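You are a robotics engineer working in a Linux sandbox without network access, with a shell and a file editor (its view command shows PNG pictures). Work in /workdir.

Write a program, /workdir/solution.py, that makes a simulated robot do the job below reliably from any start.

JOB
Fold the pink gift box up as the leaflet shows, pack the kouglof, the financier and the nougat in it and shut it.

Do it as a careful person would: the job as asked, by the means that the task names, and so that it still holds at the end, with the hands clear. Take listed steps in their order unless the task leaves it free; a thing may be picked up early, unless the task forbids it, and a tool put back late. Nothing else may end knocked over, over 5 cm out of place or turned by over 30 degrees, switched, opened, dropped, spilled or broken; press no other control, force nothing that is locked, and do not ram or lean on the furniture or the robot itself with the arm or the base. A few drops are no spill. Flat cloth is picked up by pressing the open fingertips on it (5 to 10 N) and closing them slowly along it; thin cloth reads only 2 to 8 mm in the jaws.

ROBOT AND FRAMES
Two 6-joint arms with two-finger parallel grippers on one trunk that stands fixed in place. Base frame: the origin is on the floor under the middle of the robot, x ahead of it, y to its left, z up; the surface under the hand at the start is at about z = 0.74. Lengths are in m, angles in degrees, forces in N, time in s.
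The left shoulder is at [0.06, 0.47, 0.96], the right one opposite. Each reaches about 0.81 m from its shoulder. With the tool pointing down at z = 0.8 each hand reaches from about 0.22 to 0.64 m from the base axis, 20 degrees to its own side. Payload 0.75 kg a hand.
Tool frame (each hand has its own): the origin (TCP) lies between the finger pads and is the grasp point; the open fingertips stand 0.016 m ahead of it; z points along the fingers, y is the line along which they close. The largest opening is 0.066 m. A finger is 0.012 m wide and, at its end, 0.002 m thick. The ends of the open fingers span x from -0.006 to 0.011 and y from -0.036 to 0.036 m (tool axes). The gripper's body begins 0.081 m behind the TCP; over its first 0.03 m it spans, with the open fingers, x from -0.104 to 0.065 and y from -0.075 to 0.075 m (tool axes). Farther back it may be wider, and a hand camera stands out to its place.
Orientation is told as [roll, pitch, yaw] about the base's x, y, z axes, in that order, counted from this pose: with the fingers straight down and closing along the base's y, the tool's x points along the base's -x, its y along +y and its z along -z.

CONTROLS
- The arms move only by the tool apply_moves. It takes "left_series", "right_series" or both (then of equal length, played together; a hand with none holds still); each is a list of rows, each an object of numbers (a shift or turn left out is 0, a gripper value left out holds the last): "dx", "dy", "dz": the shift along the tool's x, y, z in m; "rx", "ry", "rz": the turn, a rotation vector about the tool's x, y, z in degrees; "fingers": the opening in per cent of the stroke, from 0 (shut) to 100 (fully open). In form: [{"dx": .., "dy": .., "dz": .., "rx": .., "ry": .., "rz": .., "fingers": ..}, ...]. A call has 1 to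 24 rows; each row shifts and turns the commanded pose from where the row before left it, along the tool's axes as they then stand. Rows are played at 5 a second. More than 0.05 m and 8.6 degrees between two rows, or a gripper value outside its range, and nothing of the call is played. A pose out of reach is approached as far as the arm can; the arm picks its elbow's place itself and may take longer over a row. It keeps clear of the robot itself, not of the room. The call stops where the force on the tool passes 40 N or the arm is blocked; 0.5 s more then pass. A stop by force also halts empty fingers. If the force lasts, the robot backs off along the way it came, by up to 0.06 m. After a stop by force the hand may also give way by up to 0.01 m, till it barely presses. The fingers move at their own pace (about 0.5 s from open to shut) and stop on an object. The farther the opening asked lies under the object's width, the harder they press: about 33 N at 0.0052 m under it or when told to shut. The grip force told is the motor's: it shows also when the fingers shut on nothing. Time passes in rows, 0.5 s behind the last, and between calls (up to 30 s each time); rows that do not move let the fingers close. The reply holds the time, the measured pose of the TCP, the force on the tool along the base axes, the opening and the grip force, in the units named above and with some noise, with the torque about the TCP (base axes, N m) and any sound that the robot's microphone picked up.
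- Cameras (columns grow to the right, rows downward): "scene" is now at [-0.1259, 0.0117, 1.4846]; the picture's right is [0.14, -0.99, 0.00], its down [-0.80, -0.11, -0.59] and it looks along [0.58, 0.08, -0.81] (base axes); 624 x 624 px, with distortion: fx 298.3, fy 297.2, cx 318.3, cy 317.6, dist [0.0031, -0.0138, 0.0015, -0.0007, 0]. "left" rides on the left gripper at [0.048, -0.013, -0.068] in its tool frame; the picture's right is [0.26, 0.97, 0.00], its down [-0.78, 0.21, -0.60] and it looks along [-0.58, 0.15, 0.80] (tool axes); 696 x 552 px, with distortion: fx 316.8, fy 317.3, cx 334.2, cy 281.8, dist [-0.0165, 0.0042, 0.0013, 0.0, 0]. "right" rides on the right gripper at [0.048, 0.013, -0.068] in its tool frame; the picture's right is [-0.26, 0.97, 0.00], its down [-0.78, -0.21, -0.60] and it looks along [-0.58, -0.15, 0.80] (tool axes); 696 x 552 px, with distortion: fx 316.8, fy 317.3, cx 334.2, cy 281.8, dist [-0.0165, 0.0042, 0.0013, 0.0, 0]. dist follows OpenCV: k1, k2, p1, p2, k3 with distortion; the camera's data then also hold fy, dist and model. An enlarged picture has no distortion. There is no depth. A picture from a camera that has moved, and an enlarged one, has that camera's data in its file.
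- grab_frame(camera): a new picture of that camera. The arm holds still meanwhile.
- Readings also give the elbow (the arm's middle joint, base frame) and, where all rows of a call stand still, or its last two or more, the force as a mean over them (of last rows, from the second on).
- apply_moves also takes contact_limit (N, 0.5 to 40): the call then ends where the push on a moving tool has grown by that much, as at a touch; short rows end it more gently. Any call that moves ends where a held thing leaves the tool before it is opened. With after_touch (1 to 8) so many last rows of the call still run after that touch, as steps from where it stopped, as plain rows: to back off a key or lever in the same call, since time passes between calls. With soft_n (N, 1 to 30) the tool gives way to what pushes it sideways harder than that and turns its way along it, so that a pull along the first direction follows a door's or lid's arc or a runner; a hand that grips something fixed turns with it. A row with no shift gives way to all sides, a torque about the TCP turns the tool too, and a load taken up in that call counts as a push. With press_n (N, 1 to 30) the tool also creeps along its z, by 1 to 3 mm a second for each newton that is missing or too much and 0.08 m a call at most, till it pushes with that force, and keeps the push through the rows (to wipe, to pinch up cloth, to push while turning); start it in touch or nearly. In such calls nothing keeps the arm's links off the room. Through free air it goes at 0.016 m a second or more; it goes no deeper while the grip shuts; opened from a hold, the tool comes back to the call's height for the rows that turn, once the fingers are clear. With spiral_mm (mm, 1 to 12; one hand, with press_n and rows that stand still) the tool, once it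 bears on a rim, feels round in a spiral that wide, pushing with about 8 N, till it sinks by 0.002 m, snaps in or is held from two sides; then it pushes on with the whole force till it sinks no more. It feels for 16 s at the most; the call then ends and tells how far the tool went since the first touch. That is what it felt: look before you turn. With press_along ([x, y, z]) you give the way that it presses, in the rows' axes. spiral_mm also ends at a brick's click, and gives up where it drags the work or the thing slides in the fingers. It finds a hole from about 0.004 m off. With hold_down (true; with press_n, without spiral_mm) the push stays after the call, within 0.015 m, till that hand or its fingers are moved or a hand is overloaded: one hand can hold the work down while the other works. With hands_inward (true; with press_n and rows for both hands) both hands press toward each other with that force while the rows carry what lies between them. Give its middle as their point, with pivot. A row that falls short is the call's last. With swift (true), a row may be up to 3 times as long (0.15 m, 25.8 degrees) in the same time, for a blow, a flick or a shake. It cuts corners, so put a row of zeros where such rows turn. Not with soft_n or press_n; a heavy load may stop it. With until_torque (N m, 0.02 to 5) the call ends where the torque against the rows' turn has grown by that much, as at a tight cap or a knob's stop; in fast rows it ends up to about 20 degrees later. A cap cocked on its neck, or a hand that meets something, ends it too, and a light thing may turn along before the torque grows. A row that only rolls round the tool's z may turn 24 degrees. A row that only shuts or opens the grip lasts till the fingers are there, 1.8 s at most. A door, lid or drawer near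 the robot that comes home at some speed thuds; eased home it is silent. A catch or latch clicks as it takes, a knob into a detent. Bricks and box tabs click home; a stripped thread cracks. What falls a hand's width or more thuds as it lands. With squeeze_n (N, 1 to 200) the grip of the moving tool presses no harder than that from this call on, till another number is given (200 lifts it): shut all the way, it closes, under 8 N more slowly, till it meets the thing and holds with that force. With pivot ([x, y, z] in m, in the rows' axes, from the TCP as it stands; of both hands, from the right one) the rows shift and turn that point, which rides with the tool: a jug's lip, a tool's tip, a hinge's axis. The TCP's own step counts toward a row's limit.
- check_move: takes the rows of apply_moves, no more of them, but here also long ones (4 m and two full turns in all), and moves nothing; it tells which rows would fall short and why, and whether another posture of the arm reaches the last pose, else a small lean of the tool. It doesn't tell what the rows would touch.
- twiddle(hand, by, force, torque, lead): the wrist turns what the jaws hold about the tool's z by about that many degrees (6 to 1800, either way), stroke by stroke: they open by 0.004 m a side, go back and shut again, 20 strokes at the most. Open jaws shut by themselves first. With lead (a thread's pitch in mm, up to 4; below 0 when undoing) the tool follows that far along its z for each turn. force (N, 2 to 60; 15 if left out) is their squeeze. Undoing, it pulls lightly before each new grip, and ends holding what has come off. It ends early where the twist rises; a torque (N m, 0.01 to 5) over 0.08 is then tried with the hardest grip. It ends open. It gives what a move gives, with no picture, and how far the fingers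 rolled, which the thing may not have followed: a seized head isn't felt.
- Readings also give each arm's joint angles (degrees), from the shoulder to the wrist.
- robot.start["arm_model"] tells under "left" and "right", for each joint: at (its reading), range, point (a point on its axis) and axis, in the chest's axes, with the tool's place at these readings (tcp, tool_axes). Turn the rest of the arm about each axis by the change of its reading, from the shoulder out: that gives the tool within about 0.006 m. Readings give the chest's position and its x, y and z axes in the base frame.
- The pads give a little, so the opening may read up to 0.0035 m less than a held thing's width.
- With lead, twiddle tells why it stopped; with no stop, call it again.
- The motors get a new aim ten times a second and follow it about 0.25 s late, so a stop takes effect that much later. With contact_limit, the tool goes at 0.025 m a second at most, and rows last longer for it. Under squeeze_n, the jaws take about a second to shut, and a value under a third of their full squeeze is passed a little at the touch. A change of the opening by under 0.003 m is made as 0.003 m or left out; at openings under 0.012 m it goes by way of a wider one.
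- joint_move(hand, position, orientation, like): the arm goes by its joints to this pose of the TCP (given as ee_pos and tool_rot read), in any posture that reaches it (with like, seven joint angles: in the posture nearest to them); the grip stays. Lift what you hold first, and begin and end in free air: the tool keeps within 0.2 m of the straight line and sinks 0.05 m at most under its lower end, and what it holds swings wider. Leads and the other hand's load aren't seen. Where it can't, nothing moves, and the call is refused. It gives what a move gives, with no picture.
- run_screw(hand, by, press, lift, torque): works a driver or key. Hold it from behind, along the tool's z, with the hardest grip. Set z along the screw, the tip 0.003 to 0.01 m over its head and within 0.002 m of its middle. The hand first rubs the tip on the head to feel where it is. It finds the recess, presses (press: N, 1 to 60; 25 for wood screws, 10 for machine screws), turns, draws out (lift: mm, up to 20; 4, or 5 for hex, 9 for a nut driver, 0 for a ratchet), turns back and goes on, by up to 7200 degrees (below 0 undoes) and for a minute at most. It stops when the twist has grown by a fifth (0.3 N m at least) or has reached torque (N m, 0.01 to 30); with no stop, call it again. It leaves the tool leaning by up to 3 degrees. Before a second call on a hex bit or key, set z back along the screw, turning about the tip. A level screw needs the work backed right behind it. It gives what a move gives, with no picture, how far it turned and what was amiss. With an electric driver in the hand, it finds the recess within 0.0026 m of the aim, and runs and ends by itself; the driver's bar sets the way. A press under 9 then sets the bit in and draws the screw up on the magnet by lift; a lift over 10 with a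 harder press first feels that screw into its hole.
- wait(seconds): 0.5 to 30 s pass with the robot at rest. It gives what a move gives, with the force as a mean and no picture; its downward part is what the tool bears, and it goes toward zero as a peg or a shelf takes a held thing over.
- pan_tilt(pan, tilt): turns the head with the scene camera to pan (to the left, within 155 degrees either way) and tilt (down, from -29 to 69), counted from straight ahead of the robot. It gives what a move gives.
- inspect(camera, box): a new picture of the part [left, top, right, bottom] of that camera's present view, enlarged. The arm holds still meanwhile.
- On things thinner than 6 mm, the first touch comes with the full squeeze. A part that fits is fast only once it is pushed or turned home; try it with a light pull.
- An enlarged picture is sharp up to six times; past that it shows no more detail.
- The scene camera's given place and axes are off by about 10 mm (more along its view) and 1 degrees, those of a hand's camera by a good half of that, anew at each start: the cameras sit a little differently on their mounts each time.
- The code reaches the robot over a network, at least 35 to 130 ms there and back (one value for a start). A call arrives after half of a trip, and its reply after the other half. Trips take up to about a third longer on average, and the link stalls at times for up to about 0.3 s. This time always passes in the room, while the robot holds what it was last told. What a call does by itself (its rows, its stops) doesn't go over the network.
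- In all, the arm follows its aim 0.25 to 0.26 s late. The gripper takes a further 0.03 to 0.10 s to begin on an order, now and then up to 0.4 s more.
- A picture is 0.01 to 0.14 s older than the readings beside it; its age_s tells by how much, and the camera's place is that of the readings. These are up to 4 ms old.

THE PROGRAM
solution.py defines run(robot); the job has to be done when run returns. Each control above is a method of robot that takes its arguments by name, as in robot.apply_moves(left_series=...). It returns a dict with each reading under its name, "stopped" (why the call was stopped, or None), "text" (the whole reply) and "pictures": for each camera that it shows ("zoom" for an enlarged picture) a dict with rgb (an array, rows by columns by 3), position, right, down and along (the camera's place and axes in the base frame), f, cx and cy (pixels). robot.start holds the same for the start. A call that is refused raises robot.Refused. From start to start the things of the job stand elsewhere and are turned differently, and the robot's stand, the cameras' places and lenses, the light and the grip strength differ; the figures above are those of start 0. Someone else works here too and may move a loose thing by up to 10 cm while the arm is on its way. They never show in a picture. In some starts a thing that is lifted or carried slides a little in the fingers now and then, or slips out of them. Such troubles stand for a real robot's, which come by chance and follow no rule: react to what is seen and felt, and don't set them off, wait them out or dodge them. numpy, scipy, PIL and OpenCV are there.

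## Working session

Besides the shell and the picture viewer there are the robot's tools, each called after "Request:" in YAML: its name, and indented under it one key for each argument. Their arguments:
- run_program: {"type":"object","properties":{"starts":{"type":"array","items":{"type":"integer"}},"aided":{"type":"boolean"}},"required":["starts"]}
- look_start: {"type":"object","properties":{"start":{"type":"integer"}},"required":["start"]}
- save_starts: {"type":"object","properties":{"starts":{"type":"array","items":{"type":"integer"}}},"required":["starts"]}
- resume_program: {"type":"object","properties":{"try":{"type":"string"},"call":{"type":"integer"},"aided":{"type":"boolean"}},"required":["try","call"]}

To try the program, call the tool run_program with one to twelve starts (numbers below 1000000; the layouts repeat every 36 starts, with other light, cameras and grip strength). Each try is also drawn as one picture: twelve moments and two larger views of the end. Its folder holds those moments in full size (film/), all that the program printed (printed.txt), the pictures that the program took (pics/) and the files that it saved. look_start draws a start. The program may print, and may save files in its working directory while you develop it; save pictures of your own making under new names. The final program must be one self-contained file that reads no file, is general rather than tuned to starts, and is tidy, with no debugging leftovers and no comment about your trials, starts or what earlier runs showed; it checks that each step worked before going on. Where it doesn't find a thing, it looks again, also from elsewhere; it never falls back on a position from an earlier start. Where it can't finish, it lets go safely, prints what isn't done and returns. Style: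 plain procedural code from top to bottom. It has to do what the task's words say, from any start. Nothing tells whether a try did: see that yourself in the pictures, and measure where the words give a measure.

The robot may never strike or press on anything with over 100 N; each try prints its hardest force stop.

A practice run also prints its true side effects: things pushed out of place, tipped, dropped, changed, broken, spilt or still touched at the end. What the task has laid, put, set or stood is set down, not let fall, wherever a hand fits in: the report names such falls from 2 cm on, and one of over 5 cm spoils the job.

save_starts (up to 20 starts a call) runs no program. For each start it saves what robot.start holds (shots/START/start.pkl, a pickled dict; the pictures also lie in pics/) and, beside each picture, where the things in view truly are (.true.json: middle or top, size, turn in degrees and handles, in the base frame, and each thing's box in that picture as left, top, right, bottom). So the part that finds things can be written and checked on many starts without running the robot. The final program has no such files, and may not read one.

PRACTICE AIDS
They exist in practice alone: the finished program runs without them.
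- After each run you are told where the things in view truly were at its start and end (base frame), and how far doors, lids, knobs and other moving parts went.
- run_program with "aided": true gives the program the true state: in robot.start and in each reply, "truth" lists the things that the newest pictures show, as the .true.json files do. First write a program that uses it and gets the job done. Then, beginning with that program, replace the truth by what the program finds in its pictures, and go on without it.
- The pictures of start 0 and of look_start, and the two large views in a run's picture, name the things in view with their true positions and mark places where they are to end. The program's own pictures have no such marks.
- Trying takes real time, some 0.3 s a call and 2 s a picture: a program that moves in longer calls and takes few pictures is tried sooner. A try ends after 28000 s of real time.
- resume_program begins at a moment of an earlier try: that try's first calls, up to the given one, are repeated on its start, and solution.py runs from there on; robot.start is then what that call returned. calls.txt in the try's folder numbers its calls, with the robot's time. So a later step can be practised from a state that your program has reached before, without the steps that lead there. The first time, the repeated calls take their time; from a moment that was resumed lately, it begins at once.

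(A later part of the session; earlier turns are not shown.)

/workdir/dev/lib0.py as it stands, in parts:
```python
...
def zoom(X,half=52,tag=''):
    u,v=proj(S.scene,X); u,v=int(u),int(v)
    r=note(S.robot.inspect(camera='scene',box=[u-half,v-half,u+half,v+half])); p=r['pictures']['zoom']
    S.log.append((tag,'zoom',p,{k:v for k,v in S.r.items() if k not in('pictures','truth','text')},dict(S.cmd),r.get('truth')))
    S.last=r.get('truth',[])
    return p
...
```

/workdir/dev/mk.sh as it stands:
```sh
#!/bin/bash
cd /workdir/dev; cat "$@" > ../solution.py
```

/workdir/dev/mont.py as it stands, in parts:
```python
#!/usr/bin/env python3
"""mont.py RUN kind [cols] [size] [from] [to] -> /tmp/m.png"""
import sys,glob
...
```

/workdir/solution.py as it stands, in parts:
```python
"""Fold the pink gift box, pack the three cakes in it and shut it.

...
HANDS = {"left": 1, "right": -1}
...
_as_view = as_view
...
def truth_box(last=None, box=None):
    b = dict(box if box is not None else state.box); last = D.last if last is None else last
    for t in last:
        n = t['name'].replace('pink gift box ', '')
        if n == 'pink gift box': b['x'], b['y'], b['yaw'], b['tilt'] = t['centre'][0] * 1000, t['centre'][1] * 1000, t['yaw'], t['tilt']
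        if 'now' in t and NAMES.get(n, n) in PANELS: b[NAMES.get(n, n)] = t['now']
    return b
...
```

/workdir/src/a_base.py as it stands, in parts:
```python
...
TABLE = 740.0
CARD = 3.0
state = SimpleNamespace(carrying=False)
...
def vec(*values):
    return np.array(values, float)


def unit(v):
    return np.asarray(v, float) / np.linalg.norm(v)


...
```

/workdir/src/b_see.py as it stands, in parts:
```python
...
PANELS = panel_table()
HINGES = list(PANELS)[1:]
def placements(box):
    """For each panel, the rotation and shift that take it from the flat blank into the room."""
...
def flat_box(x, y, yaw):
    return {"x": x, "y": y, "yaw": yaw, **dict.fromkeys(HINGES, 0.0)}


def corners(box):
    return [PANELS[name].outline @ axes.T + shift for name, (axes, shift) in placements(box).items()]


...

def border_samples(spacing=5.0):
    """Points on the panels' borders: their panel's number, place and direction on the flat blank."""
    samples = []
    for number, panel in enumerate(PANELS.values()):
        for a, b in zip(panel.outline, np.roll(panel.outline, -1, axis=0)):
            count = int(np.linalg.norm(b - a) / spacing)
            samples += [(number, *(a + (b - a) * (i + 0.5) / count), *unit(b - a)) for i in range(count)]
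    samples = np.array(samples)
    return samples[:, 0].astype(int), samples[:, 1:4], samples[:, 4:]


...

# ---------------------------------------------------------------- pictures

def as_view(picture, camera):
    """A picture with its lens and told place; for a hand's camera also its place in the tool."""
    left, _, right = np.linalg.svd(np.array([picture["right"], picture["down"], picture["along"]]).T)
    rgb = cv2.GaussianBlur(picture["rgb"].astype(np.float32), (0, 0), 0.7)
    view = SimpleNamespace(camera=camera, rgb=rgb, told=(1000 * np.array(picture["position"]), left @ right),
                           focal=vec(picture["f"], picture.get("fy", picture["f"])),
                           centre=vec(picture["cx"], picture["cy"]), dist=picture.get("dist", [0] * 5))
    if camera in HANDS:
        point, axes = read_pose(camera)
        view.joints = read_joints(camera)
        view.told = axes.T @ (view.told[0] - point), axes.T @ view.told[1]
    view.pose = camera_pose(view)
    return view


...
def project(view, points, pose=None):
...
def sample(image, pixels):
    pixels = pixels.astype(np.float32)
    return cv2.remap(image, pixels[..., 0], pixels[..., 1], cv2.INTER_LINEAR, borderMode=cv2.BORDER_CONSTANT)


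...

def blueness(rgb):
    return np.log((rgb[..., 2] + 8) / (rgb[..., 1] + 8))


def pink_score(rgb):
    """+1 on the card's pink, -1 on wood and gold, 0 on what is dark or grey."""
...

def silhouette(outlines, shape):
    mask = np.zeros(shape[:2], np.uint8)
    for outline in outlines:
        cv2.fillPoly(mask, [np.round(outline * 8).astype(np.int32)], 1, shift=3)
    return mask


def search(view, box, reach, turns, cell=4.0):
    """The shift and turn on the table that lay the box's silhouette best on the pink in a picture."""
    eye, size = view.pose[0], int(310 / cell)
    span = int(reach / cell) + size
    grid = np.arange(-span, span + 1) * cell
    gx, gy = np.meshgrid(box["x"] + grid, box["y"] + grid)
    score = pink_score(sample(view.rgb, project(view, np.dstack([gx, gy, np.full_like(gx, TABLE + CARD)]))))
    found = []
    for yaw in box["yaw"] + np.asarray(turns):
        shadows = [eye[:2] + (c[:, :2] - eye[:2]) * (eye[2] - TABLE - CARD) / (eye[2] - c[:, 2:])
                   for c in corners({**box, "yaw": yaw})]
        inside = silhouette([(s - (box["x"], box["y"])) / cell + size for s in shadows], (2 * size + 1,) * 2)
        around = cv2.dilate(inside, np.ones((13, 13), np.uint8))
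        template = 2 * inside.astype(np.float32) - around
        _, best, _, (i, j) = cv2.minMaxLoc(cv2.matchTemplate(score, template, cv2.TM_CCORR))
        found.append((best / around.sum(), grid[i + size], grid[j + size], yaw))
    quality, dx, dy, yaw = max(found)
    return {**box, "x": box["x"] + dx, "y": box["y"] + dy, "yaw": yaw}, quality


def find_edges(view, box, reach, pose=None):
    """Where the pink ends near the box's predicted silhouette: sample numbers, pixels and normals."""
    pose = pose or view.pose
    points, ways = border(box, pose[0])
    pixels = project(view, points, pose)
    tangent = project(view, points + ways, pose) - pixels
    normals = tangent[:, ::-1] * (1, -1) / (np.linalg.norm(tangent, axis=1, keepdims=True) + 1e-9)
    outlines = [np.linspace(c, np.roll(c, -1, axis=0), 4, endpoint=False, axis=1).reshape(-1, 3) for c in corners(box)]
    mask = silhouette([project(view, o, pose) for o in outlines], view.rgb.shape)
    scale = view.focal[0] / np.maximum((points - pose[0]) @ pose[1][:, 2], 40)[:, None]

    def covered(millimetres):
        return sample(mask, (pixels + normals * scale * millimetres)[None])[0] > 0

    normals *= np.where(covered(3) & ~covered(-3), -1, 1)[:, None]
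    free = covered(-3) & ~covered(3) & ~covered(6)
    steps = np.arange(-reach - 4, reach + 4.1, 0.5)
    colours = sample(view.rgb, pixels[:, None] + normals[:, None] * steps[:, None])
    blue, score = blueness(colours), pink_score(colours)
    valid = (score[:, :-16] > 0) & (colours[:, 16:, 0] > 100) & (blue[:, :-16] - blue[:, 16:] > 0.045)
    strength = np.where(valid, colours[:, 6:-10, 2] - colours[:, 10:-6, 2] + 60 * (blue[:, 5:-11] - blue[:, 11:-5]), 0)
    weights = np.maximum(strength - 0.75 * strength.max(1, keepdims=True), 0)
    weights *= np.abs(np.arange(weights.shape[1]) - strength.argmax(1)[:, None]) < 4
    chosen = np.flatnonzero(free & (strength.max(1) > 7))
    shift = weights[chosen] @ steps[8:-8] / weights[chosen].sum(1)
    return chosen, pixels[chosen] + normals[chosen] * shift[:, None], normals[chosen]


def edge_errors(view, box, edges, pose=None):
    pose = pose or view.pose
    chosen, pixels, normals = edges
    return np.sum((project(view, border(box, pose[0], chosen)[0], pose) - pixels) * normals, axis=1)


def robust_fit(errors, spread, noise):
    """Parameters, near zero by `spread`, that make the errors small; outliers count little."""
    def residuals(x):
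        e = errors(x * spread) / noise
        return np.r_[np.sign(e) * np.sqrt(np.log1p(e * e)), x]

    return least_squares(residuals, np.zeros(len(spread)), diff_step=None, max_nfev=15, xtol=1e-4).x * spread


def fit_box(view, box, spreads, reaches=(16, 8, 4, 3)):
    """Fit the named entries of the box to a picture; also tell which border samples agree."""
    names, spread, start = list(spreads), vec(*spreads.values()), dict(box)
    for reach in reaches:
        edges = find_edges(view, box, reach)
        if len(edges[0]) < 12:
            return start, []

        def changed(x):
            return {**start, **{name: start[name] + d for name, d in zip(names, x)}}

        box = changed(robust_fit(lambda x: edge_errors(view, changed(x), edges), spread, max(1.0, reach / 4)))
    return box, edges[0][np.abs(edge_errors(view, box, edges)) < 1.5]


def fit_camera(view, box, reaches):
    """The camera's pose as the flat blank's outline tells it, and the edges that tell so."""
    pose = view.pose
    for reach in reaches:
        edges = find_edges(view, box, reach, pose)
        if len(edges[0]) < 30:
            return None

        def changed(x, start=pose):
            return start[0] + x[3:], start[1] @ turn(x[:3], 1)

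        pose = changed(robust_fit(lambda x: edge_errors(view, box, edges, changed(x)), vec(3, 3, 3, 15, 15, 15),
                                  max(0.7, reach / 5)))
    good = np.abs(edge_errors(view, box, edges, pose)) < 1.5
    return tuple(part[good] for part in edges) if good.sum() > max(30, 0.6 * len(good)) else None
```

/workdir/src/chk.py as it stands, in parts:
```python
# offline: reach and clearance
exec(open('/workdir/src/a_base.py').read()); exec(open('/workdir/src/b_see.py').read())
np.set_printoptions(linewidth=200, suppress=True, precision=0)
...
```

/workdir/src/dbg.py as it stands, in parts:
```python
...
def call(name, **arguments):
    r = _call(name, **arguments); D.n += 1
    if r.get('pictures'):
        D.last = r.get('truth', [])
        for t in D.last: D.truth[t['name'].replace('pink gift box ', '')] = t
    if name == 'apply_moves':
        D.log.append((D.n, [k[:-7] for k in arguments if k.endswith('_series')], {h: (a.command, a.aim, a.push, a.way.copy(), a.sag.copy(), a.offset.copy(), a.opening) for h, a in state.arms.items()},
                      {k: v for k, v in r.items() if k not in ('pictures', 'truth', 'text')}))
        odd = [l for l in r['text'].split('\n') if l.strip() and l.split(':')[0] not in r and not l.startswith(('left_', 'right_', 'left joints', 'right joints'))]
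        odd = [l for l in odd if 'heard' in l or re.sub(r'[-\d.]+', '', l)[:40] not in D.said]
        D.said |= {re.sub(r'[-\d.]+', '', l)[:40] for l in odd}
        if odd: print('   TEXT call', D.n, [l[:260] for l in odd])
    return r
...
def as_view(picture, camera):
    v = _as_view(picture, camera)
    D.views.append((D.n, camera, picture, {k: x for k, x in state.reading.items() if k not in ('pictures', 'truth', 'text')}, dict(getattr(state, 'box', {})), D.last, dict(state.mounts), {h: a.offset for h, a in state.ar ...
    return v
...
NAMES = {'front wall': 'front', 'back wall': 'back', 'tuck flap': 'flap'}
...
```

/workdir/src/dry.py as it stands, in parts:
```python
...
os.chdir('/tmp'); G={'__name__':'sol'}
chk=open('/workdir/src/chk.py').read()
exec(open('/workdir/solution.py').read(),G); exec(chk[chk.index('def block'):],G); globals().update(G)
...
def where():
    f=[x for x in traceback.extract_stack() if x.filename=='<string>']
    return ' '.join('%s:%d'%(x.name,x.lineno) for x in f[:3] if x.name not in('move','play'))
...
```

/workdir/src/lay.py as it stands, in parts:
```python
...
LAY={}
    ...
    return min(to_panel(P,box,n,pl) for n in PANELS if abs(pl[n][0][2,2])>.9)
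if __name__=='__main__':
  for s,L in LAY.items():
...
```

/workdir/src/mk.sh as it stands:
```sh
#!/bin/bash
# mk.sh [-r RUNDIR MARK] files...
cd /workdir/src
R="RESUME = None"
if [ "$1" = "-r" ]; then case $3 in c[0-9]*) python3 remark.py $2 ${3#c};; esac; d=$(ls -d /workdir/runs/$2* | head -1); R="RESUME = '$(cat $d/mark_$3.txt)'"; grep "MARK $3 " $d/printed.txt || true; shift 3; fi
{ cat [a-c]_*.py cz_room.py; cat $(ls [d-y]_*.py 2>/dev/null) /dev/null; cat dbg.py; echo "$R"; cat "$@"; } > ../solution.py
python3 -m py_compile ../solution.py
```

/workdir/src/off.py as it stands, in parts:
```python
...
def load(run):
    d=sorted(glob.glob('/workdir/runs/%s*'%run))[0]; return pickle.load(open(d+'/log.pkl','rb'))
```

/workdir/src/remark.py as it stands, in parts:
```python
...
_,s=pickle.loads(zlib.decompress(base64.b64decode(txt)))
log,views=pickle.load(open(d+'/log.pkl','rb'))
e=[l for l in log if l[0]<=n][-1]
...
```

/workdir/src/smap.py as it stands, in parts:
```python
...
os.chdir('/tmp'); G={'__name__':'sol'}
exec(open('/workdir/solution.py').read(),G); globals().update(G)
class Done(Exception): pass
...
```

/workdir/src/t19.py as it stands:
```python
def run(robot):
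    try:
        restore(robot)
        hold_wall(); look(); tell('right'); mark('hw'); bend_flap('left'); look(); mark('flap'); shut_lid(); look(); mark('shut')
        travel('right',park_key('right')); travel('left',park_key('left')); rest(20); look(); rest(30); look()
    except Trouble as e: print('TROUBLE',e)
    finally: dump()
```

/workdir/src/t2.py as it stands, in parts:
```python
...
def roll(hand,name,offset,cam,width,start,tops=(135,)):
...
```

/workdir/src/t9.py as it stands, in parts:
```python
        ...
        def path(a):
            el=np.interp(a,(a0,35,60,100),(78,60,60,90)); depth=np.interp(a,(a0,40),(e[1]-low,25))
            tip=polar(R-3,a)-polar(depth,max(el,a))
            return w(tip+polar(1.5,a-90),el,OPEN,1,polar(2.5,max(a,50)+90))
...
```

```bash
cd /workdir/src; cat > v1.py <<'EOF'
import pickle,glob,json
exec(open('/workdir/src/chk.py').read())
state.mounts={'scene':np.zeros(6)}
def sview(s):
    st=pickle.load(open('/workdir/shots/%d/start.pkl'%s,'rb')); return as_view(st['pictures']['scene'],'scene')
def top(v,cell=3.5,z=TABLE):
    gy,gx=np.meshgrid(np.arange(650,-450,-cell),np.arange(850,60,-cell))
    return sample(v.rgb,project(v,np.dstack([gx,gy,np.full_like(gx,z)])))
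if __name__=='__main__':
    im=[cv2.putText(top(sview(s)).clip(0,255).astype('u1').copy(),str(s),(3,14),0,.5,(0,255,0),2) for s in range(20)]
    cv2.imwrite('/tmp/m.png',np.vstack([np.hstack(im[i:i+4]) for i in range(0,20,4)])[...,::-1])
EOF
python3 v1.py
```

```text
(no output)
```

View /tmp/m.png

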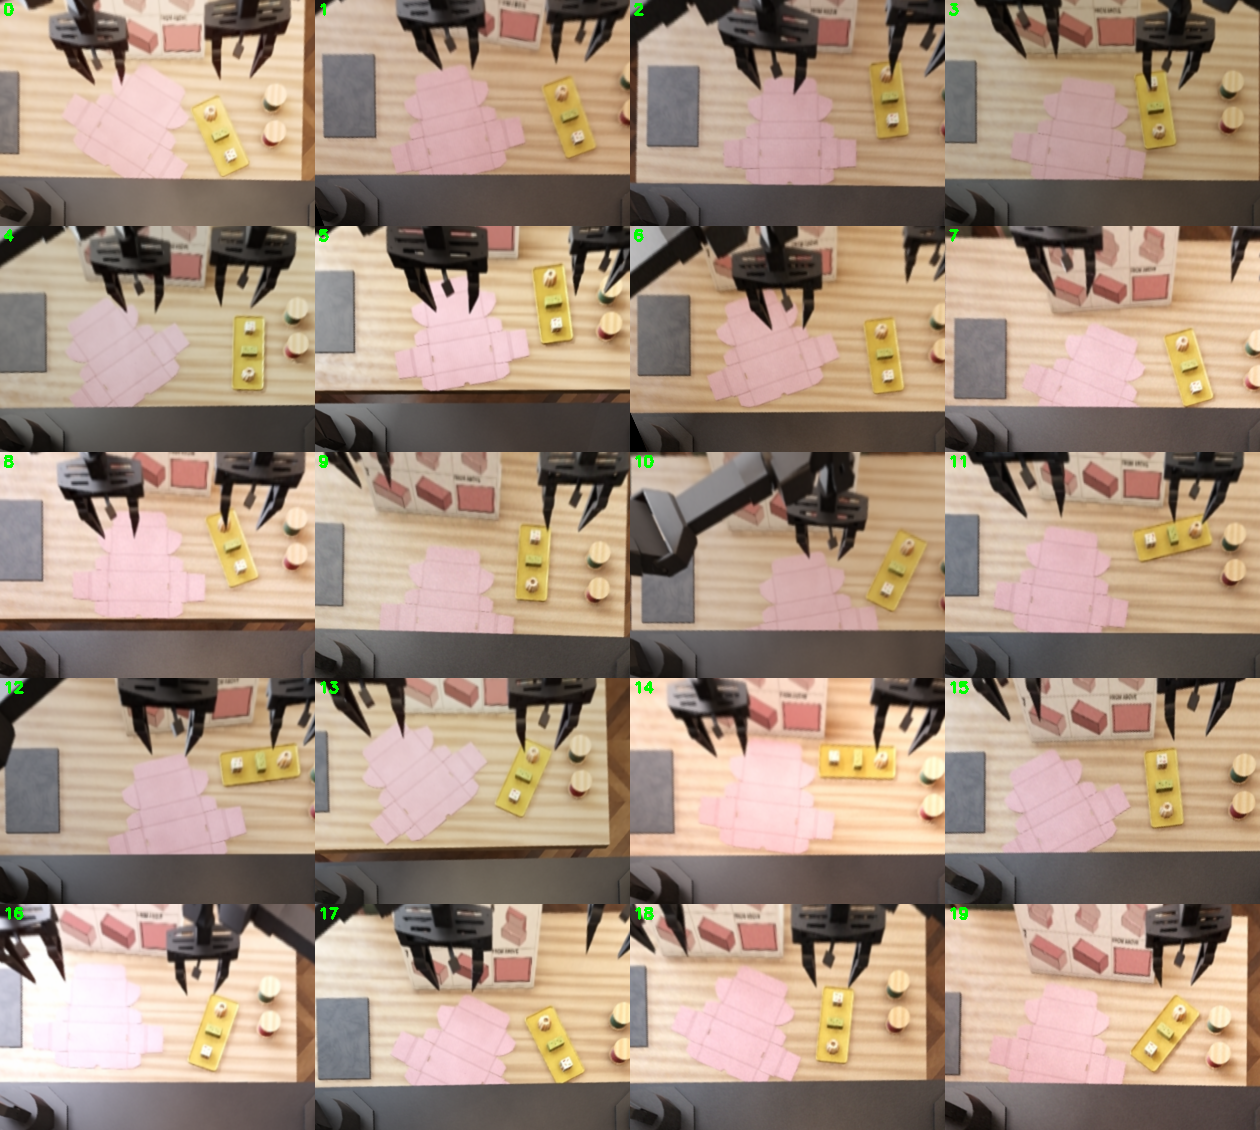

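```bash
cd /workdir/src; cat > v2.py <<'EOF'
exec(open('v1.py').read().split("if __name__")[0]); exec(open('lay.py').read().split("def clear")[0].split("read())")[1])
np.set_printoptions(precision=2)
def idx(c):
    l=np.log(c+8); return l[...,0]+l[...,2]-2*l[...,1], l[...,1]-l[...,2], l[...,0]-l[...,1]
for s in range(20):
    v=sview(s); b,q=search(v,flat_box(*LAY[s]['box']),30,[0])
    m=silhouette([project(v,c) for c in corners(b)],v.rgb.shape); lit=v.rgb[...,0]>120
    ins=(cv2.erode(m,np.ones((5,5),'u1'))>0)&lit; out=(cv2.dilate(m,np.ones((31,31),'u1'))>cv2.dilate(m,np.ones((7,7),'u1')))&lit
    d=np.c_[LAY[s]['dish']+(b['x']-LAY[s]['box'][0],b['y']-LAY[s]['box'][1]),np.full(4,744)]
    dm=(cv2.erode(silhouette([project(v,d)],v.rgb.shape),np.ones((5,5),'u1'))>0)&lit
    S,Yl,Rd=idx(v.rgb); p=lambda a:np.percentile(a,[10,50,90])
    print(s,'%.2f'%q,'pink',p(S[ins]),'wood',p(S[out]),'| yel wood',p(Yl[out]),'dish %.2f'%np.median(Yl[dm]),'S dish %.2f'%np.median(S[dm]),np.median(v.rgb[ins],0))
EOF
python3 v2.py
```

```text
0 0.90 pink [0.13 0.15 0.16] wood [-0.07 -0.04  0.03] | yel wood [0.09 0.15 0.2 ] dish 0.51 S dish -0.39 [244.29 207.85 206.09]
1 0.87 pink [0.22 0.23 0.25] wood [-0.05 -0.02  0.01] | yel wood [0.12 0.19 0.25] dish 0.72 S dish -0.53 [214.89 170.55 172.85]
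2 0.88 pink [0.21 0.23 0.25] wood [-0.05 -0.03  0.  ] | yel wood [0.12 0.19 0.25] dish 0.73 S dish -0.54 [204.72 163.93 167.48]
3 0.86 pink [0.17 0.18 0.2 ] wood [-0.14 -0.11 -0.05] | yel wood [0.13 0.25 0.33] dish 0.76 S dish -0.61 [191.49 156.09 153.84]
4 0.84 pink [0.13 0.14 0.16] wood [-0.1  -0.09 -0.06] | yel wood [0.12 0.16 0.21] dish 0.65 S dish -0.56 [211.03 185.34 188.98]
5 0.88 pink [0.17 0.19 0.21] wood [-0.09 -0.08 -0.04] | yel wood [0.13 0.19 0.25] dish 0.76 S dish -0.62 [242.45 204.9  210.75]
6 0.86 pink [0.19 0.2  0.22] wood [-0.1  -0.09 -0.07] | yel wood [0.23 0.27 0.31] dish 0.79 S dish -0.61 [219.25 175.2  172.71]
7 0.70 pink [0.18 0.19 0.21] wood [-0.04 -0.02  0.01] | yel wood [0.11 0.15 0.21] dish 0.64 S dish -0.49 [243.4  203.53 208.4 ]
8 0.84 pink [0.18 0.19 0.21] wood [-0.02  0.01  0.04] | yel wood [0.07 0.12 0.17] dish 0.57 S dish -0.43 [248.18 208.33 213.64]
9 0.68 pink [0.15 0.17 0.19] wood [-0.09 -0.07 -0.03] | yel wood [0.1  0.19 0.24] dish 0.68 S dish -0.54 [226.77 191.89 194.04]
10 0.62 pink [0.18 0.19 0.21] wood [-0.14 -0.05 -0.02] | yel wood [0.14 0.21 0.33] dish 0.70 S dish -0.53 [210.65 170.22 168.65]
11 0.87 pink [0.22 0.23 0.25] wood [-0.06 -0.03 -0.  ] | yel wood [0.1  0.16 0.24] dish 0.73 S dish -0.56 [225.96 182.92 188.91]
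12 0.77 pink [0.19 0.2  0.22] wood [-0.06 -0.05 -0.02] | yel wood [0.12 0.16 0.2 ] dish 0.68 S dish -0.55 [217.41 182.61 189.89]
13 0.92 pink [0.14 0.15 0.16] wood [-0.11 -0.09 -0.05] | yel wood [0.13 0.18 0.23] dish 0.66 S dish -0.57 [227.73 198.23 201.89]
14 0.90 pink [0.11 0.14 0.2 ] wood [-0.05  0.    0.09] | yel wood [0.08 0.15 0.22] dish 0.65 S dish -0.48 [254.64 217.72 216.58]
15 0.79 pink [0.2  0.22 0.23] wood [-0.06 -0.03 -0.  ] | yel wood [0.09 0.18 0.23] dish 0.67 S dish -0.52 [226.04 187.22 194.28]
16 0.70 pink [0.04 0.09 0.12] wood [-0.02  0.    0.06] | yel wood [0.   0.05 0.11] dish 0.51 S dish -0.40 [254.65 242.8  253.94]
17 0.73 pink [0.19 0.21 0.22] wood [-0.08 -0.05 -0.02] | yel wood [0.11 0.18 0.24] dish 0.70 S dish -0.56 [245.34 204.48 211.8 ]
18 0.89 pink [0.21 0.23 0.24] wood [-0.05 -0.02  0.01] | yel wood [0.09 0.15 0.23] dish 0.64 S dish -0.50 [251.91 205.39 212.15]
19 0.82 pink [0.18 0.21 0.25] wood [-0.02  0.01  0.07] | yel wood [0.   0.13 0.19] dish 0.65 S dish -0.48 [248.17 200.69 203.12]
```

```bash
cd /workdir/src; cat > data.py <<'EOF'
# dataset of head close-ups with truth
import pickle,glob,os
exec(open('/workdir/solution.py').read())
state.arms={h:SimpleNamespace(offset=np.zeros(6)) for h in HANDS}
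def items(pattern):
    for d in sorted(glob.glob('/workdir/runs/'+pattern)):
        if not os.path.exists(d+'/log.pkl'): continue
        log,views=pickle.load(open(d+'/log.pkl','rb')); tb=None
        for n,cam,pic,r,box,last,m,o in views:
            if not box: continue
            tb=truth_box(last,tb or box)
            if cam!='scene' or not any(t['name']=='pink gift box' for t in last): continue
            state.mounts=m; v=_as_view(pic,'scene'); v.name='%s#%d'%(d.split('/')[-1].replace('_start','.'),n); v.belief=box; v.reading=r
            t=dict(tb); t.pop('tilt',0); v.truth=t; v.last=last
            yield v
def shifted(t): return {**t,'x':t['x']+8,'y':t['y']+2}
EOF
cat > v3.py <<'EOF'
exec(open('data.py').read())
V=[v for p in('04[1389]*','05[1237]*','06[0-8]*') for v in items(p) if v.focal[0]<1500]
print(len(V)); H=np.zeros((2,300,300))
for v in V:
    b=shifted(v.truth); m=silhouette([project(v,c) for c in corners(b)],v.rgb.shape)
    ins=cv2.erode(m,np.ones((11,11),'u1'))>0; out=cv2.dilate(m,np.ones((61,61),'u1'))>cv2.dilate(m,np.ones((11,11),'u1'))
    l=np.log(v.rgb+8); r=l[...,0]-l[...,1]; bl=l[...,2]-l[...,1]
    for k,mm in enumerate((ins,out)): H[k]+=np.histogram2d(-bl[mm],r[mm],300,[[-.3,.7],[-.1,.9]])[0]
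im=np.dstack([np.zeros((300,300)),np.log1p(H[1])*28,np.log1p(H[0])*28]).clip(0,255).astype('u1'); im=cv2.resize(im,(600,600))
for i in range(0,600,60): im[i,::4]=255; im[::4,i]=255
S=V[::max(1,len(V)//7)][:8]
th=[cv2.resize(v.rgb.clip(0,255).astype('u1')[...,::-1],(300,300)) for v in S]
cv2.imwrite('/tmp/m.png',np.vstack([np.hstack([im,np.vstack([np.hstack(th[:2]),np.hstack(th[2:4])])]),np.hstack(th[4:8])]))
EOF
python3 v3.py
```

```text
85
```

View /tmp/m.png

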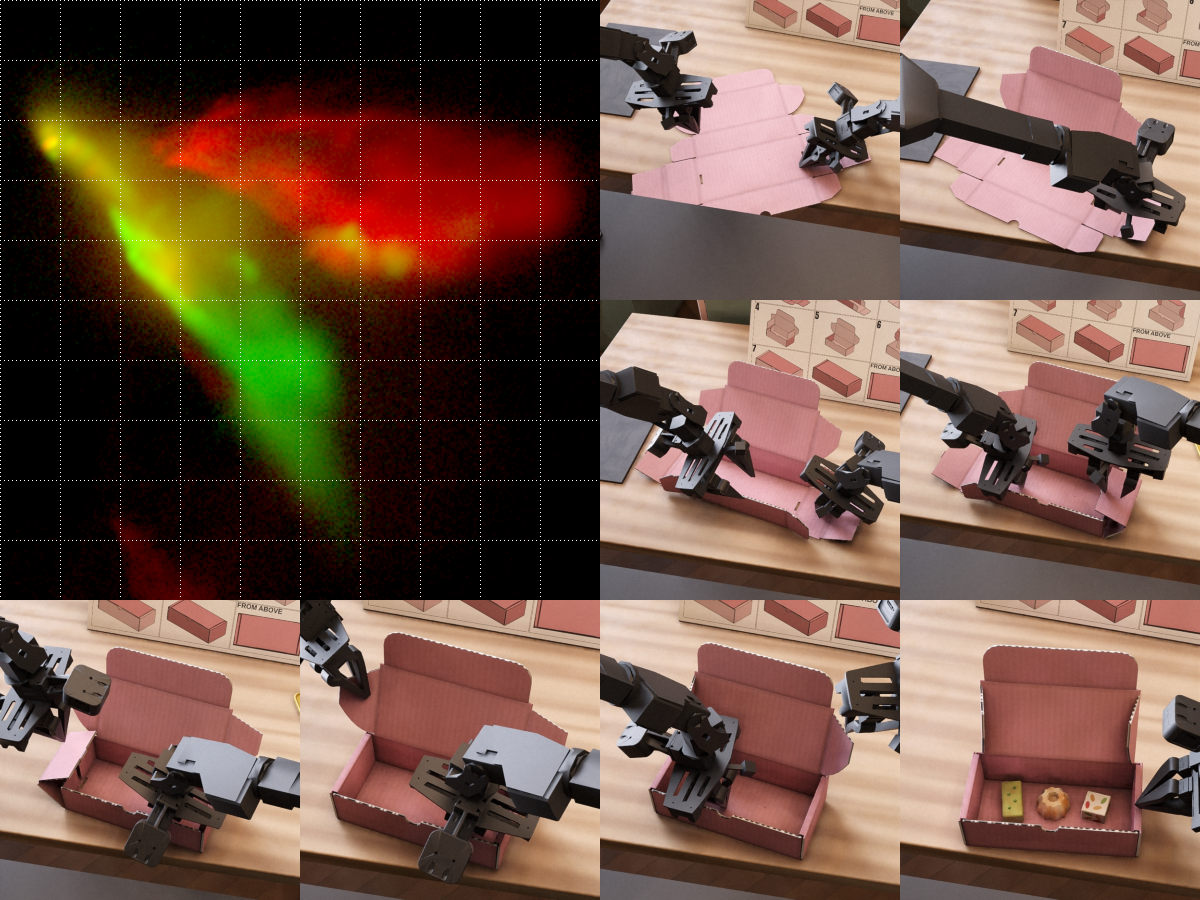

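```bash
cd /workdir/src; cp b_see.py ../dev/b_see_old.py; python3 - <<'EOF'
s=open('b_see.py').read()
a=s.index('def border_samples'); b=s.index('# ---------------------------------------------------------------- pictures')
s=s[:a]+'''def silhouette(outlines, shape):
    mask = np.zeros(shape[:2], np.uint8)
    for outline in outlines:
        cv2.fillPoly(mask, [np.round(outline * 8).astype(np.int32)], 1, shift=3)
    return mask


PANEL_MAPS = np.array([silhouette([2 * panel.outline[:, :2] + 540], (1080, 1080)) for panel in PANELS.values()], bool)


def on_panel(number, points):
    """Whether points of the flat blank lie on a panel."""
    cells = np.clip(np.round(2 * points[..., :2] + 540), 0, 1079).astype(int)
    return PANEL_MAPS[number, cells[..., 1], cells[..., 0]]


def border_samples(spacing=5.0):
    """Points on the panels' borders: their panel's number, place and outward direction on the flat blank."""
    samples = []
    for number, panel in enumerate(PANELS.values()):
        for a, b in zip(panel.outline, np.roll(panel.outline, -1, axis=0)):
            count, normal = int(np.linalg.norm(b - a) / spacing), unit(np.cross(b - a, Z))
            normal *= -1 if on_panel(number, (a + b) / 2 + normal) else 1
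            samples += [(number, *(a + (b - a) * (i + 0.5) / count), *normal) for i in range(count)]
    samples = np.array(samples)
    return samples[:, 0].astype(int), samples[:, 1:4], samples[:, 4:]


BORDER_PANEL, BORDER_POINT, BORDER_NORMAL = border_samples()
BORDER_CUT = ~np.any([on_panel(number, BORDER_POINT + BORDER_NORMAL) for number in range(len(PANELS))], axis=0)


def stacked(box):
    return [np.array(part) for part in zip(*placements(box).values())]


def border(box, eye, chosen=slice(None)):
    """Border points on the faces that look toward `eye`, with the outward direction and the face's normal at each."""
    axes, shifts = (part[BORDER_PANEL[chosen]] for part in stacked(box))
    points = np.einsum("nij,nj->ni", axes, BORDER_POINT[chosen]) + shifts
    faces = axes[:, :, 2] * np.sign(np.sum((eye - points) * axes[:, :, 2], axis=1, keepdims=True))
    return points + faces * CARD / 2, np.einsum("nij,nj->ni", axes, BORDER_NORMAL[chosen]), faces


def first_hit(box, eye, points):
    """The share of the way from the eye to each point at which the line of sight meets the card."""
    axes, shifts = stacked(box)
    origins, rays = np.einsum("pi,pij->pj", eye - shifts, axes)[:, None], (points - eye) @ axes
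    shares = (CARD / 2 - origins[..., 2]) / (rays[..., 2] + 1e-9)
    hits = on_panel(np.arange(len(axes))[:, None], origins + rays * shares[..., None])
    return np.where(hits, shares, np.inf).min(0)


'''+s[b:]
s=s.replace('''    view = SimpleNamespace(camera=camera, rgb=rgb, told=''','''    view = SimpleNamespace(camera=camera, rgb=rgb, colours=colour_maps(rgb), told=''')
a=s.index('def blueness'); b=s.index('def search')
s=s[:a]+s[b:]
s=s.replace('''def as_view(''','''def colour_maps(rgb):
    """For each pixel: how surely it is the card's pink, and whether it is the robot's grey."""
    red, green, blue = np.moveaxis(np.log(rgb + 8), -1, 0)
    tint = blue - green + 0.75 * (red - green)
    wood = tint[(rgb[..., 0] > 0.6 * np.percentile(rgb[..., 0], 90)) & (tint > -0.28)]
    contrast = np.clip((262 - rgb[..., 1]) / 45, 0.3, 1)
    level = (np.percentile(wood, 12) + 0.02) * contrast if wood.size else 0
    grey = (red - blue < np.interp(rgb[..., 0], (70, 130), (0.36, 0.05))) & (rgb[..., 1] < 215)
    return np.dstack([np.clip((tint - level - 0.05 * contrast) / (0.13 * contrast), 0, 1) * ~grey, grey]).astype(np.float32)


def as_view(''')
s=s.replace('''    score = pink_score(sample(view.rgb, project(view, np.dstack([gx, gy, np.full_like(gx, TABLE + CARD)]))))
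''','''    pixels = project(view, np.dstack([gx, gy, np.full_like(gx, TABLE + CARD)]))
    score = sample(2 * view.colours[..., 0] + view.colours[..., 1] - 1, pixels)
''')
a=s.index('def find_edges'); b=s.index('def edge_errors')
s=s[:a]+'''def expected_edges(view, box, pose=None):
    """Where the pink should be seen to end, at the table or at a cut face: sample numbers, pixels and normals."""
    pose = pose or view.pose
    points, outward, faces = border(box, pose[0])
    sight = (pose[0] - points) / np.linalg.norm(pose[0] - points, axis=1, keepdims=True)
    across = np.cross(sight, np.cross(outward, faces))
    across *= np.sign(np.sum(across * outward, axis=1, keepdims=True)) / np.linalg.norm(across, axis=1, keepdims=True)
    inner, near, far = first_hit(box, pose[0], np.r_[points - 2 * outward, points + 3 * across, points + 6 * across]).reshape(3, -1)
    cut_face = BORDER_CUT & (np.sum(outward * sight, axis=1) > 0.45) & (near > 1)
    chosen = np.flatnonzero((inner > 1) & (np.sum(faces * sight, axis=1) > 0.12) & (cut_face | np.isinf(near) & np.isinf(far)))
    pixels = project(view, points[chosen], pose)
    tangents = project(view, (points + np.cross(outward, faces))[chosen], pose) - pixels
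    normals = tangents[:, ::-1] * (1, -1) / (np.linalg.norm(tangents, axis=1, keepdims=True) + 1e-9)
    normals *= np.sign(np.sum(normals * (project(view, (points + across)[chosen], pose) - pixels), axis=1, keepdims=True))
    return chosen, pixels, normals


def edge_profiles(view, pixels, normals, reach):
    """Offsets along the normals, how clearly the pink ends at each, and whether the robot is in the way there."""
    offsets = np.arange(-reach - 3, reach + 3.1, 0.5)
    if not len(pixels):
        return offsets[6:-6], *np.zeros((2, 0, len(offsets) - 12))
    pink, grey = np.moveaxis(sample(view.colours, pixels[:, None] + normals[:, None] * offsets[:, None]), -1, 0)
    hidden = np.minimum(grey[:, 9:-3], grey[:, 12:])
    strength = (pink[:, :-12] + pink[:, 3:-9] + pink[:, 5:-7] - pink[:, 7:-5] - 2 * pink[:, 9:-3]) / 3
    return offsets[6:-6], np.maximum(strength, 0) * (1 - hidden), hidden


def find_edges(view, box, reach, pose=None):
    """Where the pink ends near its expected edges: sample numbers, pixels and normals."""
    chosen, pixels, normals = expected_edges(view, box, pose)
    offsets, strength, _ = edge_profiles(view, pixels, normals, reach)
    best = np.argmax(strength - 0.3 * np.abs(offsets) / reach, axis=1)
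    weights = np.maximum(strength - 0.3, 0) ** 2 * (np.abs(offsets - offsets[best, None]) < 2.2)
    found = weights.max(1) > 0.02
    shifts = weights[found] @ offsets / weights[found].sum(1)
    return chosen[found], pixels[found] + normals[found] * shifts[:, None], normals[found]


def agreement(view, box, reach=2):
    """The expected edges that the picture bears out, less a share of those that it belies."""
    _, strength, hidden = edge_profiles(view, *expected_edges(view, box)[1:], reach)
    return np.sum(strength.max(1, initial=0) - 0.35 * (1 - hidden.max(1, initial=0)))


'''+s[b:]
a=s.index('def fit_box'); b=s.index('def fit_camera')
s=s[:a]+'''def fit_box(view, box, spreads, reaches=(14, 7, 4, 3)):
    """Fit the named entries of the box to a picture; also tell which border samples agree."""
    names, spread, start = list(spreads), vec(*spreads.values()), dict(box)

    def changed(x):
        return {**start, **{name: start[name] + d for name, d in zip(names, x)}}

    x = np.zeros(len(names))
    for reach in reaches:
        edges = find_edges(view, changed(x), reach)
        if len(edges[0]) < 12:
            return start, []
        x = robust_fit(lambda x: edge_errors(view, changed(x), edges), spread, max(1.0, reach / 4), x)
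    return changed(x), edges[0][np.abs(edge_errors(view, changed(x), edges)) < 1.5]


def read_box(view, box, loose):
    """The box as a picture shows it.  The hinges named in `loose` may be anywhere within their ranges."""
    spreads = {"x": 6, "y": 6, "yaw": 3, **{name: 1.5 for name in HINGES if abs(box[name]) > 1.5}}
    box = fit_box(view, box, {"x": 6, "y": 6, "yaw": 3}, (14, 7))[0]
    for name, (low, high) in loose.items():
        box = max(({**box, name: angle} for angle in np.arange(low, high + 1, 1.5)),
                  key=lambda b: agreement(view, b) - abs(b[name] - box[name]) / 40)
    return fit_box(view, box, {**spreads, **dict.fromkeys(loose, 4)}, (8, 4, 3))


'''+s[b:]
s=s.replace('def robust_fit(errors, spread, noise):','def robust_fit(errors, spread, noise, guess=0):').replace("np.zeros(len(spread)), diff_step=None, max_nfev=15, xtol=1e-4)","guess / spread, max_nfev=10, xtol=1e-3)")
open('b_see.py','w').write(s)
EOF
./mk.sh t19.py; cat > v4.py <<'EOF'
exec(open('data.py').read()); import sys
def draw(v,b,size=400):
    im=v.rgb.clip(0,255).astype('u1')[...,::-1].copy(); m=(np.dstack([v.colours[...,1]*.5,v.colours[...,0],v.colours[...,0]])*200).astype('u1')
    c,p,n=expected_edges(v,b); e=find_edges(v,b,3)
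    for k,q in zip(c,p): cv2.circle(im,tuple(q.round().astype(int).tolist()),2,(0,255,0) if k in e[0] else (255,0,0),-1)
    cv2.putText(im,v.name,(5,25),0,.9,(255,255,255),2)
    return np.vstack([cv2.resize(x,(size,size),interpolation=cv2.INTER_AREA) for x in(im,m)])
if __name__=='__main__':
  V=[v for p in('04[1389]*','05[1237]*','06[0-8]*') for v in items(p) if v.focal[0]<1500]
  rng=np.random.default_rng(0); ims=[]
  for i,v in enumerate(V[::2]):
    t=shifted(v.truth); b={k:x+(rng.normal()*(3 if k in'xy' else 1.5) if abs(x)>1.5 else 0) for k,x in t.items()}
    t0=time.time(); f,good=read_box(v,b,{})
    print(v.name,len(good),'%.1f %.1f %.1f'%tuple(f[k]-t[k] for k in('x','y','yaw')),*['%s %.0f'%(h,f[h]-t[h]) for h in HINGES if abs(f[h]-t[h])>3],end=' | ')
    if i in(3,14,24): ims.append(draw(v,f))
  print(time.time()-t0); cv2.imwrite('/tmp/m.png',np.hstack(ims))
EOF
python3 v4.py
```

```text
041.8#72 136 -2.1 0.3 0.4 | 041.8#113 162 -2.4 1.2 0.4 flap 3 | 043.8#141 186 -1.7 0.7 -0.3 | 048.8#139 176 -1.5 0.7 -0.3 | 049.8#148 165 -1.2 0.5 -0.3 | 049.8#153 223 -2.9 0.7 0.5 right back ear -3 | 049.8#182 190 -3.3 1.3 0.9 lid 3 | 051.8#205 269 -2.2 1.2 0.4 | 051.8#256 228 -1.7 0.9 1.0 | 051.8#283 201 -2.0 1.5 0.5 | 051.8#295 192 -2.6 2.6 0.3 | 051.8#307 201 -1.4 2.0 0.5 | 052.8#279 205 -2.0 1.1 0.4 | 052.8#295 211 -1.5 1.5 0.2 | 052.8#306 211 -2.1 1.3 0.2 right back ear -3 | 052.8#333 199 -1.8 1.2 0.4 | 053.8#339 265 -0.5 1.2 1.0 | 057.8#361 236 -0.6 0.8 0.8 | 057.8#399 202 -0.4 0.4 0.9 | 061.8#417 199 -0.2 1.2 0.9 right inner 3 | 063.8#442 178 -0.1 1.1 0.7 | 063.8#460 195 -0.8 0.4 0.8 right back ear -5 | 063.8#471 216 -1.0 0.5 0.9 | 063.8#483 245 -0.3 0.4 0.8 right front ear -4 | 063.8#512 191 0.3 1.1 0.9 | 064.8#533 164 -0.0 1.1 -0.1 right back ear -6 | 064.8#548 182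 0.2 1.6 -0.0 | 064.8#552 174 0.1 1.5 -0.1 | 064.8#556 176 0.3 1.5 0.9 left back ear 3 | 064.8#560 184 0.3 1.6 0.3 | 065.8#546 176 0.1 1.4 0.0 | 065.8#551 185 0.2 1.2 0.0 left back ear 3 | 065.8#559 198 0.1 1.2 -0.0 right front ear -5 | 065.8#563 184 0.5 1.7 0.8 | 065.8#570 158 0.1 0.7 0.8 right front ear -5 | 066.8#572 183 0.0 0.3 0.8 left top -6 right outer -3 | 066.8#581 199 0.1 0.0 0.8 right front ear -5 | 066.8#590 195 0.0 -0.0 0.8 | 066.8#604 247 0.4 0.8 0.1 | 066.8#648 171 0.7 0.2 0.2 | 066.8#687 185 -0.8 0.6 0.8 | 067.8#669 209 0.1 0.6 0.5 | 068.8#676 207 -0.0 0.7 0.5 right top -4 | 0.21582698822021484
```

View /tmp/m.png

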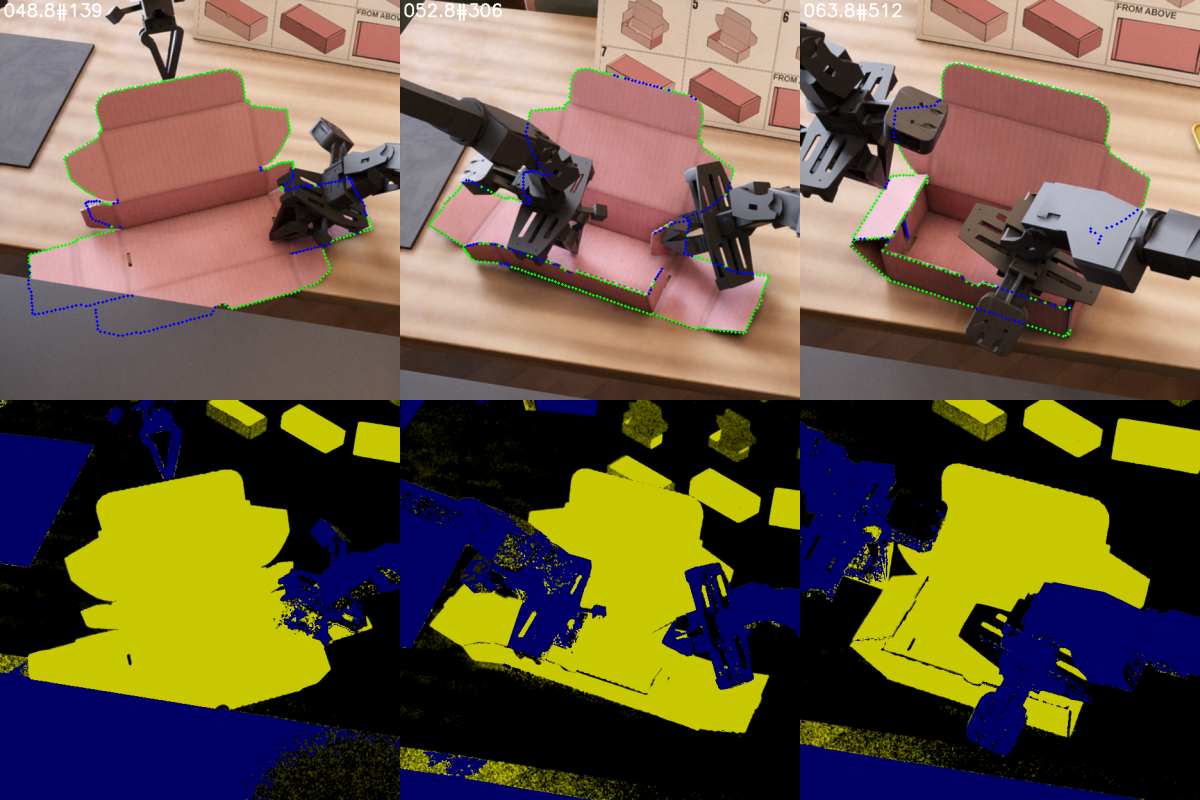

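```bash
cd /workdir/src; cat > v5.py <<'EOF'
exec(open('v4.py').read().split("if __name__")[0])
V=[v for p in('04[1389]*','05[1237]*','06[0-8]*') for v in items(p) if v.focal[0]<1500]
R={}
for v in V:
    t=shifted(v.truth); seen={NAMES.get(n,n) for n in[x['name'].replace('pink gift box ','') for x in v.last]}
    f,good=read_box(v,t,{})
    for h in HINGES:
        if h not in seen or 'top' in h: continue
        if 'ear' in h and(t[h.split()[1]]<60 or t[h.split()[0]+' outer']>45): continue
        if ('inner' in h or 'outer' in h) and t[h.split()[0]+' top']>70: continue
        A=np.arange(-45 if h=='lid' else -15,115,1.5); S=np.array([agreement(v,{**f,h:a}) for a in A]); a=A[S.argmax()]
        R.setdefault(h,[]).append((v.name,t[h],a,S.max()-S[abs(A-a)>12].max()))
for h,L in R.items():
    e=np.array([a-t for _,t,a,_ in L]); print(h,len(L),'med|e| %.1f'%np.median(abs(e)),'bad:',*['%s t%.0f a%.0f m%.1f;'%x for x in L if abs(x[1]-x[2])>7][:7])
EOF
time python3 v5.py
```

```text
front 83 med|e| 0.6 bad:
back 82 med|e| 1.1 bad:
left outer 39 med|e| 1.2 bad:
left inner 18 med|e| 2.0 bad: 051.8#256 t20 a-15 m0.5;
right outer 33 med|e| 1.4 bad:
right inner 31 med|e| 2.3 bad: 060.8#389 t39 a-15 m0.6; 061.8#417 t44 a70 m0.1;
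lid 62 med|e| 0.9 bad:
flap 37 med|e| 0.8 bad:
left wing 56 med|e| 2.3 bad: 041.8#143 t0 a21 m0.1; 048.8#139 t0 a10 m0.1; 048.8#141 t0 a10 m0.3; 053.8#342 t0 a62 m0.1; 065.8#559 t172 a108 m8.9; 065.8#561 t172 a108 m8.5;
right wing 47 med|e| 3.3 bad: 041.8#143 t0 a14 m0.0; 049.8#182 t-1 a6 m0.2; 051.8#183 t-1 a6 m0.2; 052.8#279 t-1 a-9 m0.3; 052.8#287 t-1 a10 m0.4; 052.8#306 t-1 a-15 m0.7; 057.8#361 t-1 a48 m0.2;
right back ear 22 med|e| 23.8 bad: 048.8#137 t-21 a111 m0.6; 048.8#139 t-21 a111 m0.6; 048.8#141 t-21 a111 m0.6; 049.8#148 t-21 a111 m0.9; 049.8#182 t-21 a88 m0.4; 051.8#183 t-21 a54 m0.0; 051.8#292 t-21 a64 m0.0;
left back ear 26 med|e| 31.4 bad: 049.8#148 t-21 a86 m0.1; 049.8#151 t-21 a96 m0.9; 049.8#153 t-21 a-14 m0.1; 049.8#159 t-21 a56 m0.8; 051.8#283 t-21 a-12 m0.0; 051.8#292 t-21 a9 m0.1; 051.8#295 t-21 a14 m0.0;
left front ear 24 med|e| 1.5 bad: 063.8#460 t144 a105 m0.5; 063.8#471 t86 a2 m0.2;
right front ear 11 med|e| 3.2 bad: 052.8#295 t154 a32 m0.6; 052.8#306 t91 a112 m0.1; 052.8#309 t91 a112 m0.5; 052.8#333 t91 a112 m0.7;
real	3m1.999s
user	3m1.208s
sys	0m0.839s
```

```bash
cd /workdir/src; cat > v6.py <<'EOF'
exec(open('v4.py').read().split("if __name__")[0])
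ims=[]
for v in [v for p in('049*','052*') for v in items(p) if v.name in('049.8#159','052.8#279')]:
    t=shifted(v.truth); f,good=read_box(v,t,{}); print({h:(round(t[h]),round(f[h])) for h in HINGES if 'ear' in h})
    im=v.rgb.clip(0,255).astype('u1')[...,::-1].copy(); im=cv2.resize(im,None,fx=3,fy=3)
    C=dict(zip(PANELS,corners(f)))
    for h in('left back ear','right back ear'):
        P=project(v,C[h])*3+1; cv2.polylines(im,[P.round().astype('i4')],True,(0,255,0),1)
        c=P.mean(0).astype(int); ims.append(cv2.getRectSubPix(im,(300,300),tuple(map(float,c))))
cv2.imwrite('/tmp/m.png',np.hstack(ims))
EOF
python3 v6.py
```

```text
{'left front ear': (0, 0), 'left back ear': (-21, -22), 'right front ear': (0, 0), 'right back ear': (-21, -24)}
{'left front ear': (-14, -13), 'left back ear': (-21, -21), 'right front ear': (-14, -13), 'right back ear': (-21, -22)}
```

View /tmp/m.png

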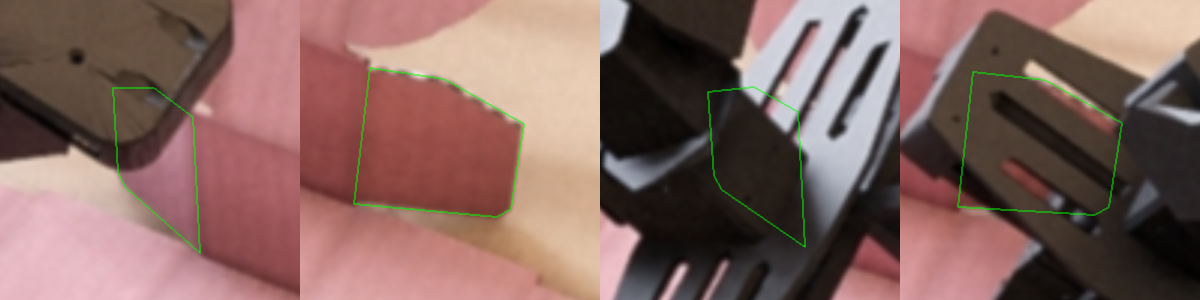

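```bash
cd /workdir/src; cat > v7.py <<'EOF'
exec(open('v1.py').read().split("if __name__")[0]); exec(open('lay.py').read().split("def clear")[0].split("read())")[1])
ims=[]
for s in(0,3,4,6,14,16):
    v=sview(s); c=project(v,vec(*LAY[s]['cakes'][1],750)); ims.append(cv2.resize(cv2.getRectSubPix(v.rgb,(100,100),tuple(map(float,c))),(300,300),interpolation=cv2.INTER_CUBIC).clip(0,255).astype('u1')[...,::-1])
z=cv2.imread(sorted(glob.glob('/workdir/runs/067_start8/pics/*zoom.png'))[0]); z=cv2.resize(z,(600,600))
cv2.imwrite('/tmp/m.png',np.hstack([np.vstack([np.hstack(ims[:3]),np.hstack(ims[3:])]),z]))
EOF
python3 v7.py
```

```text
(no output)
```

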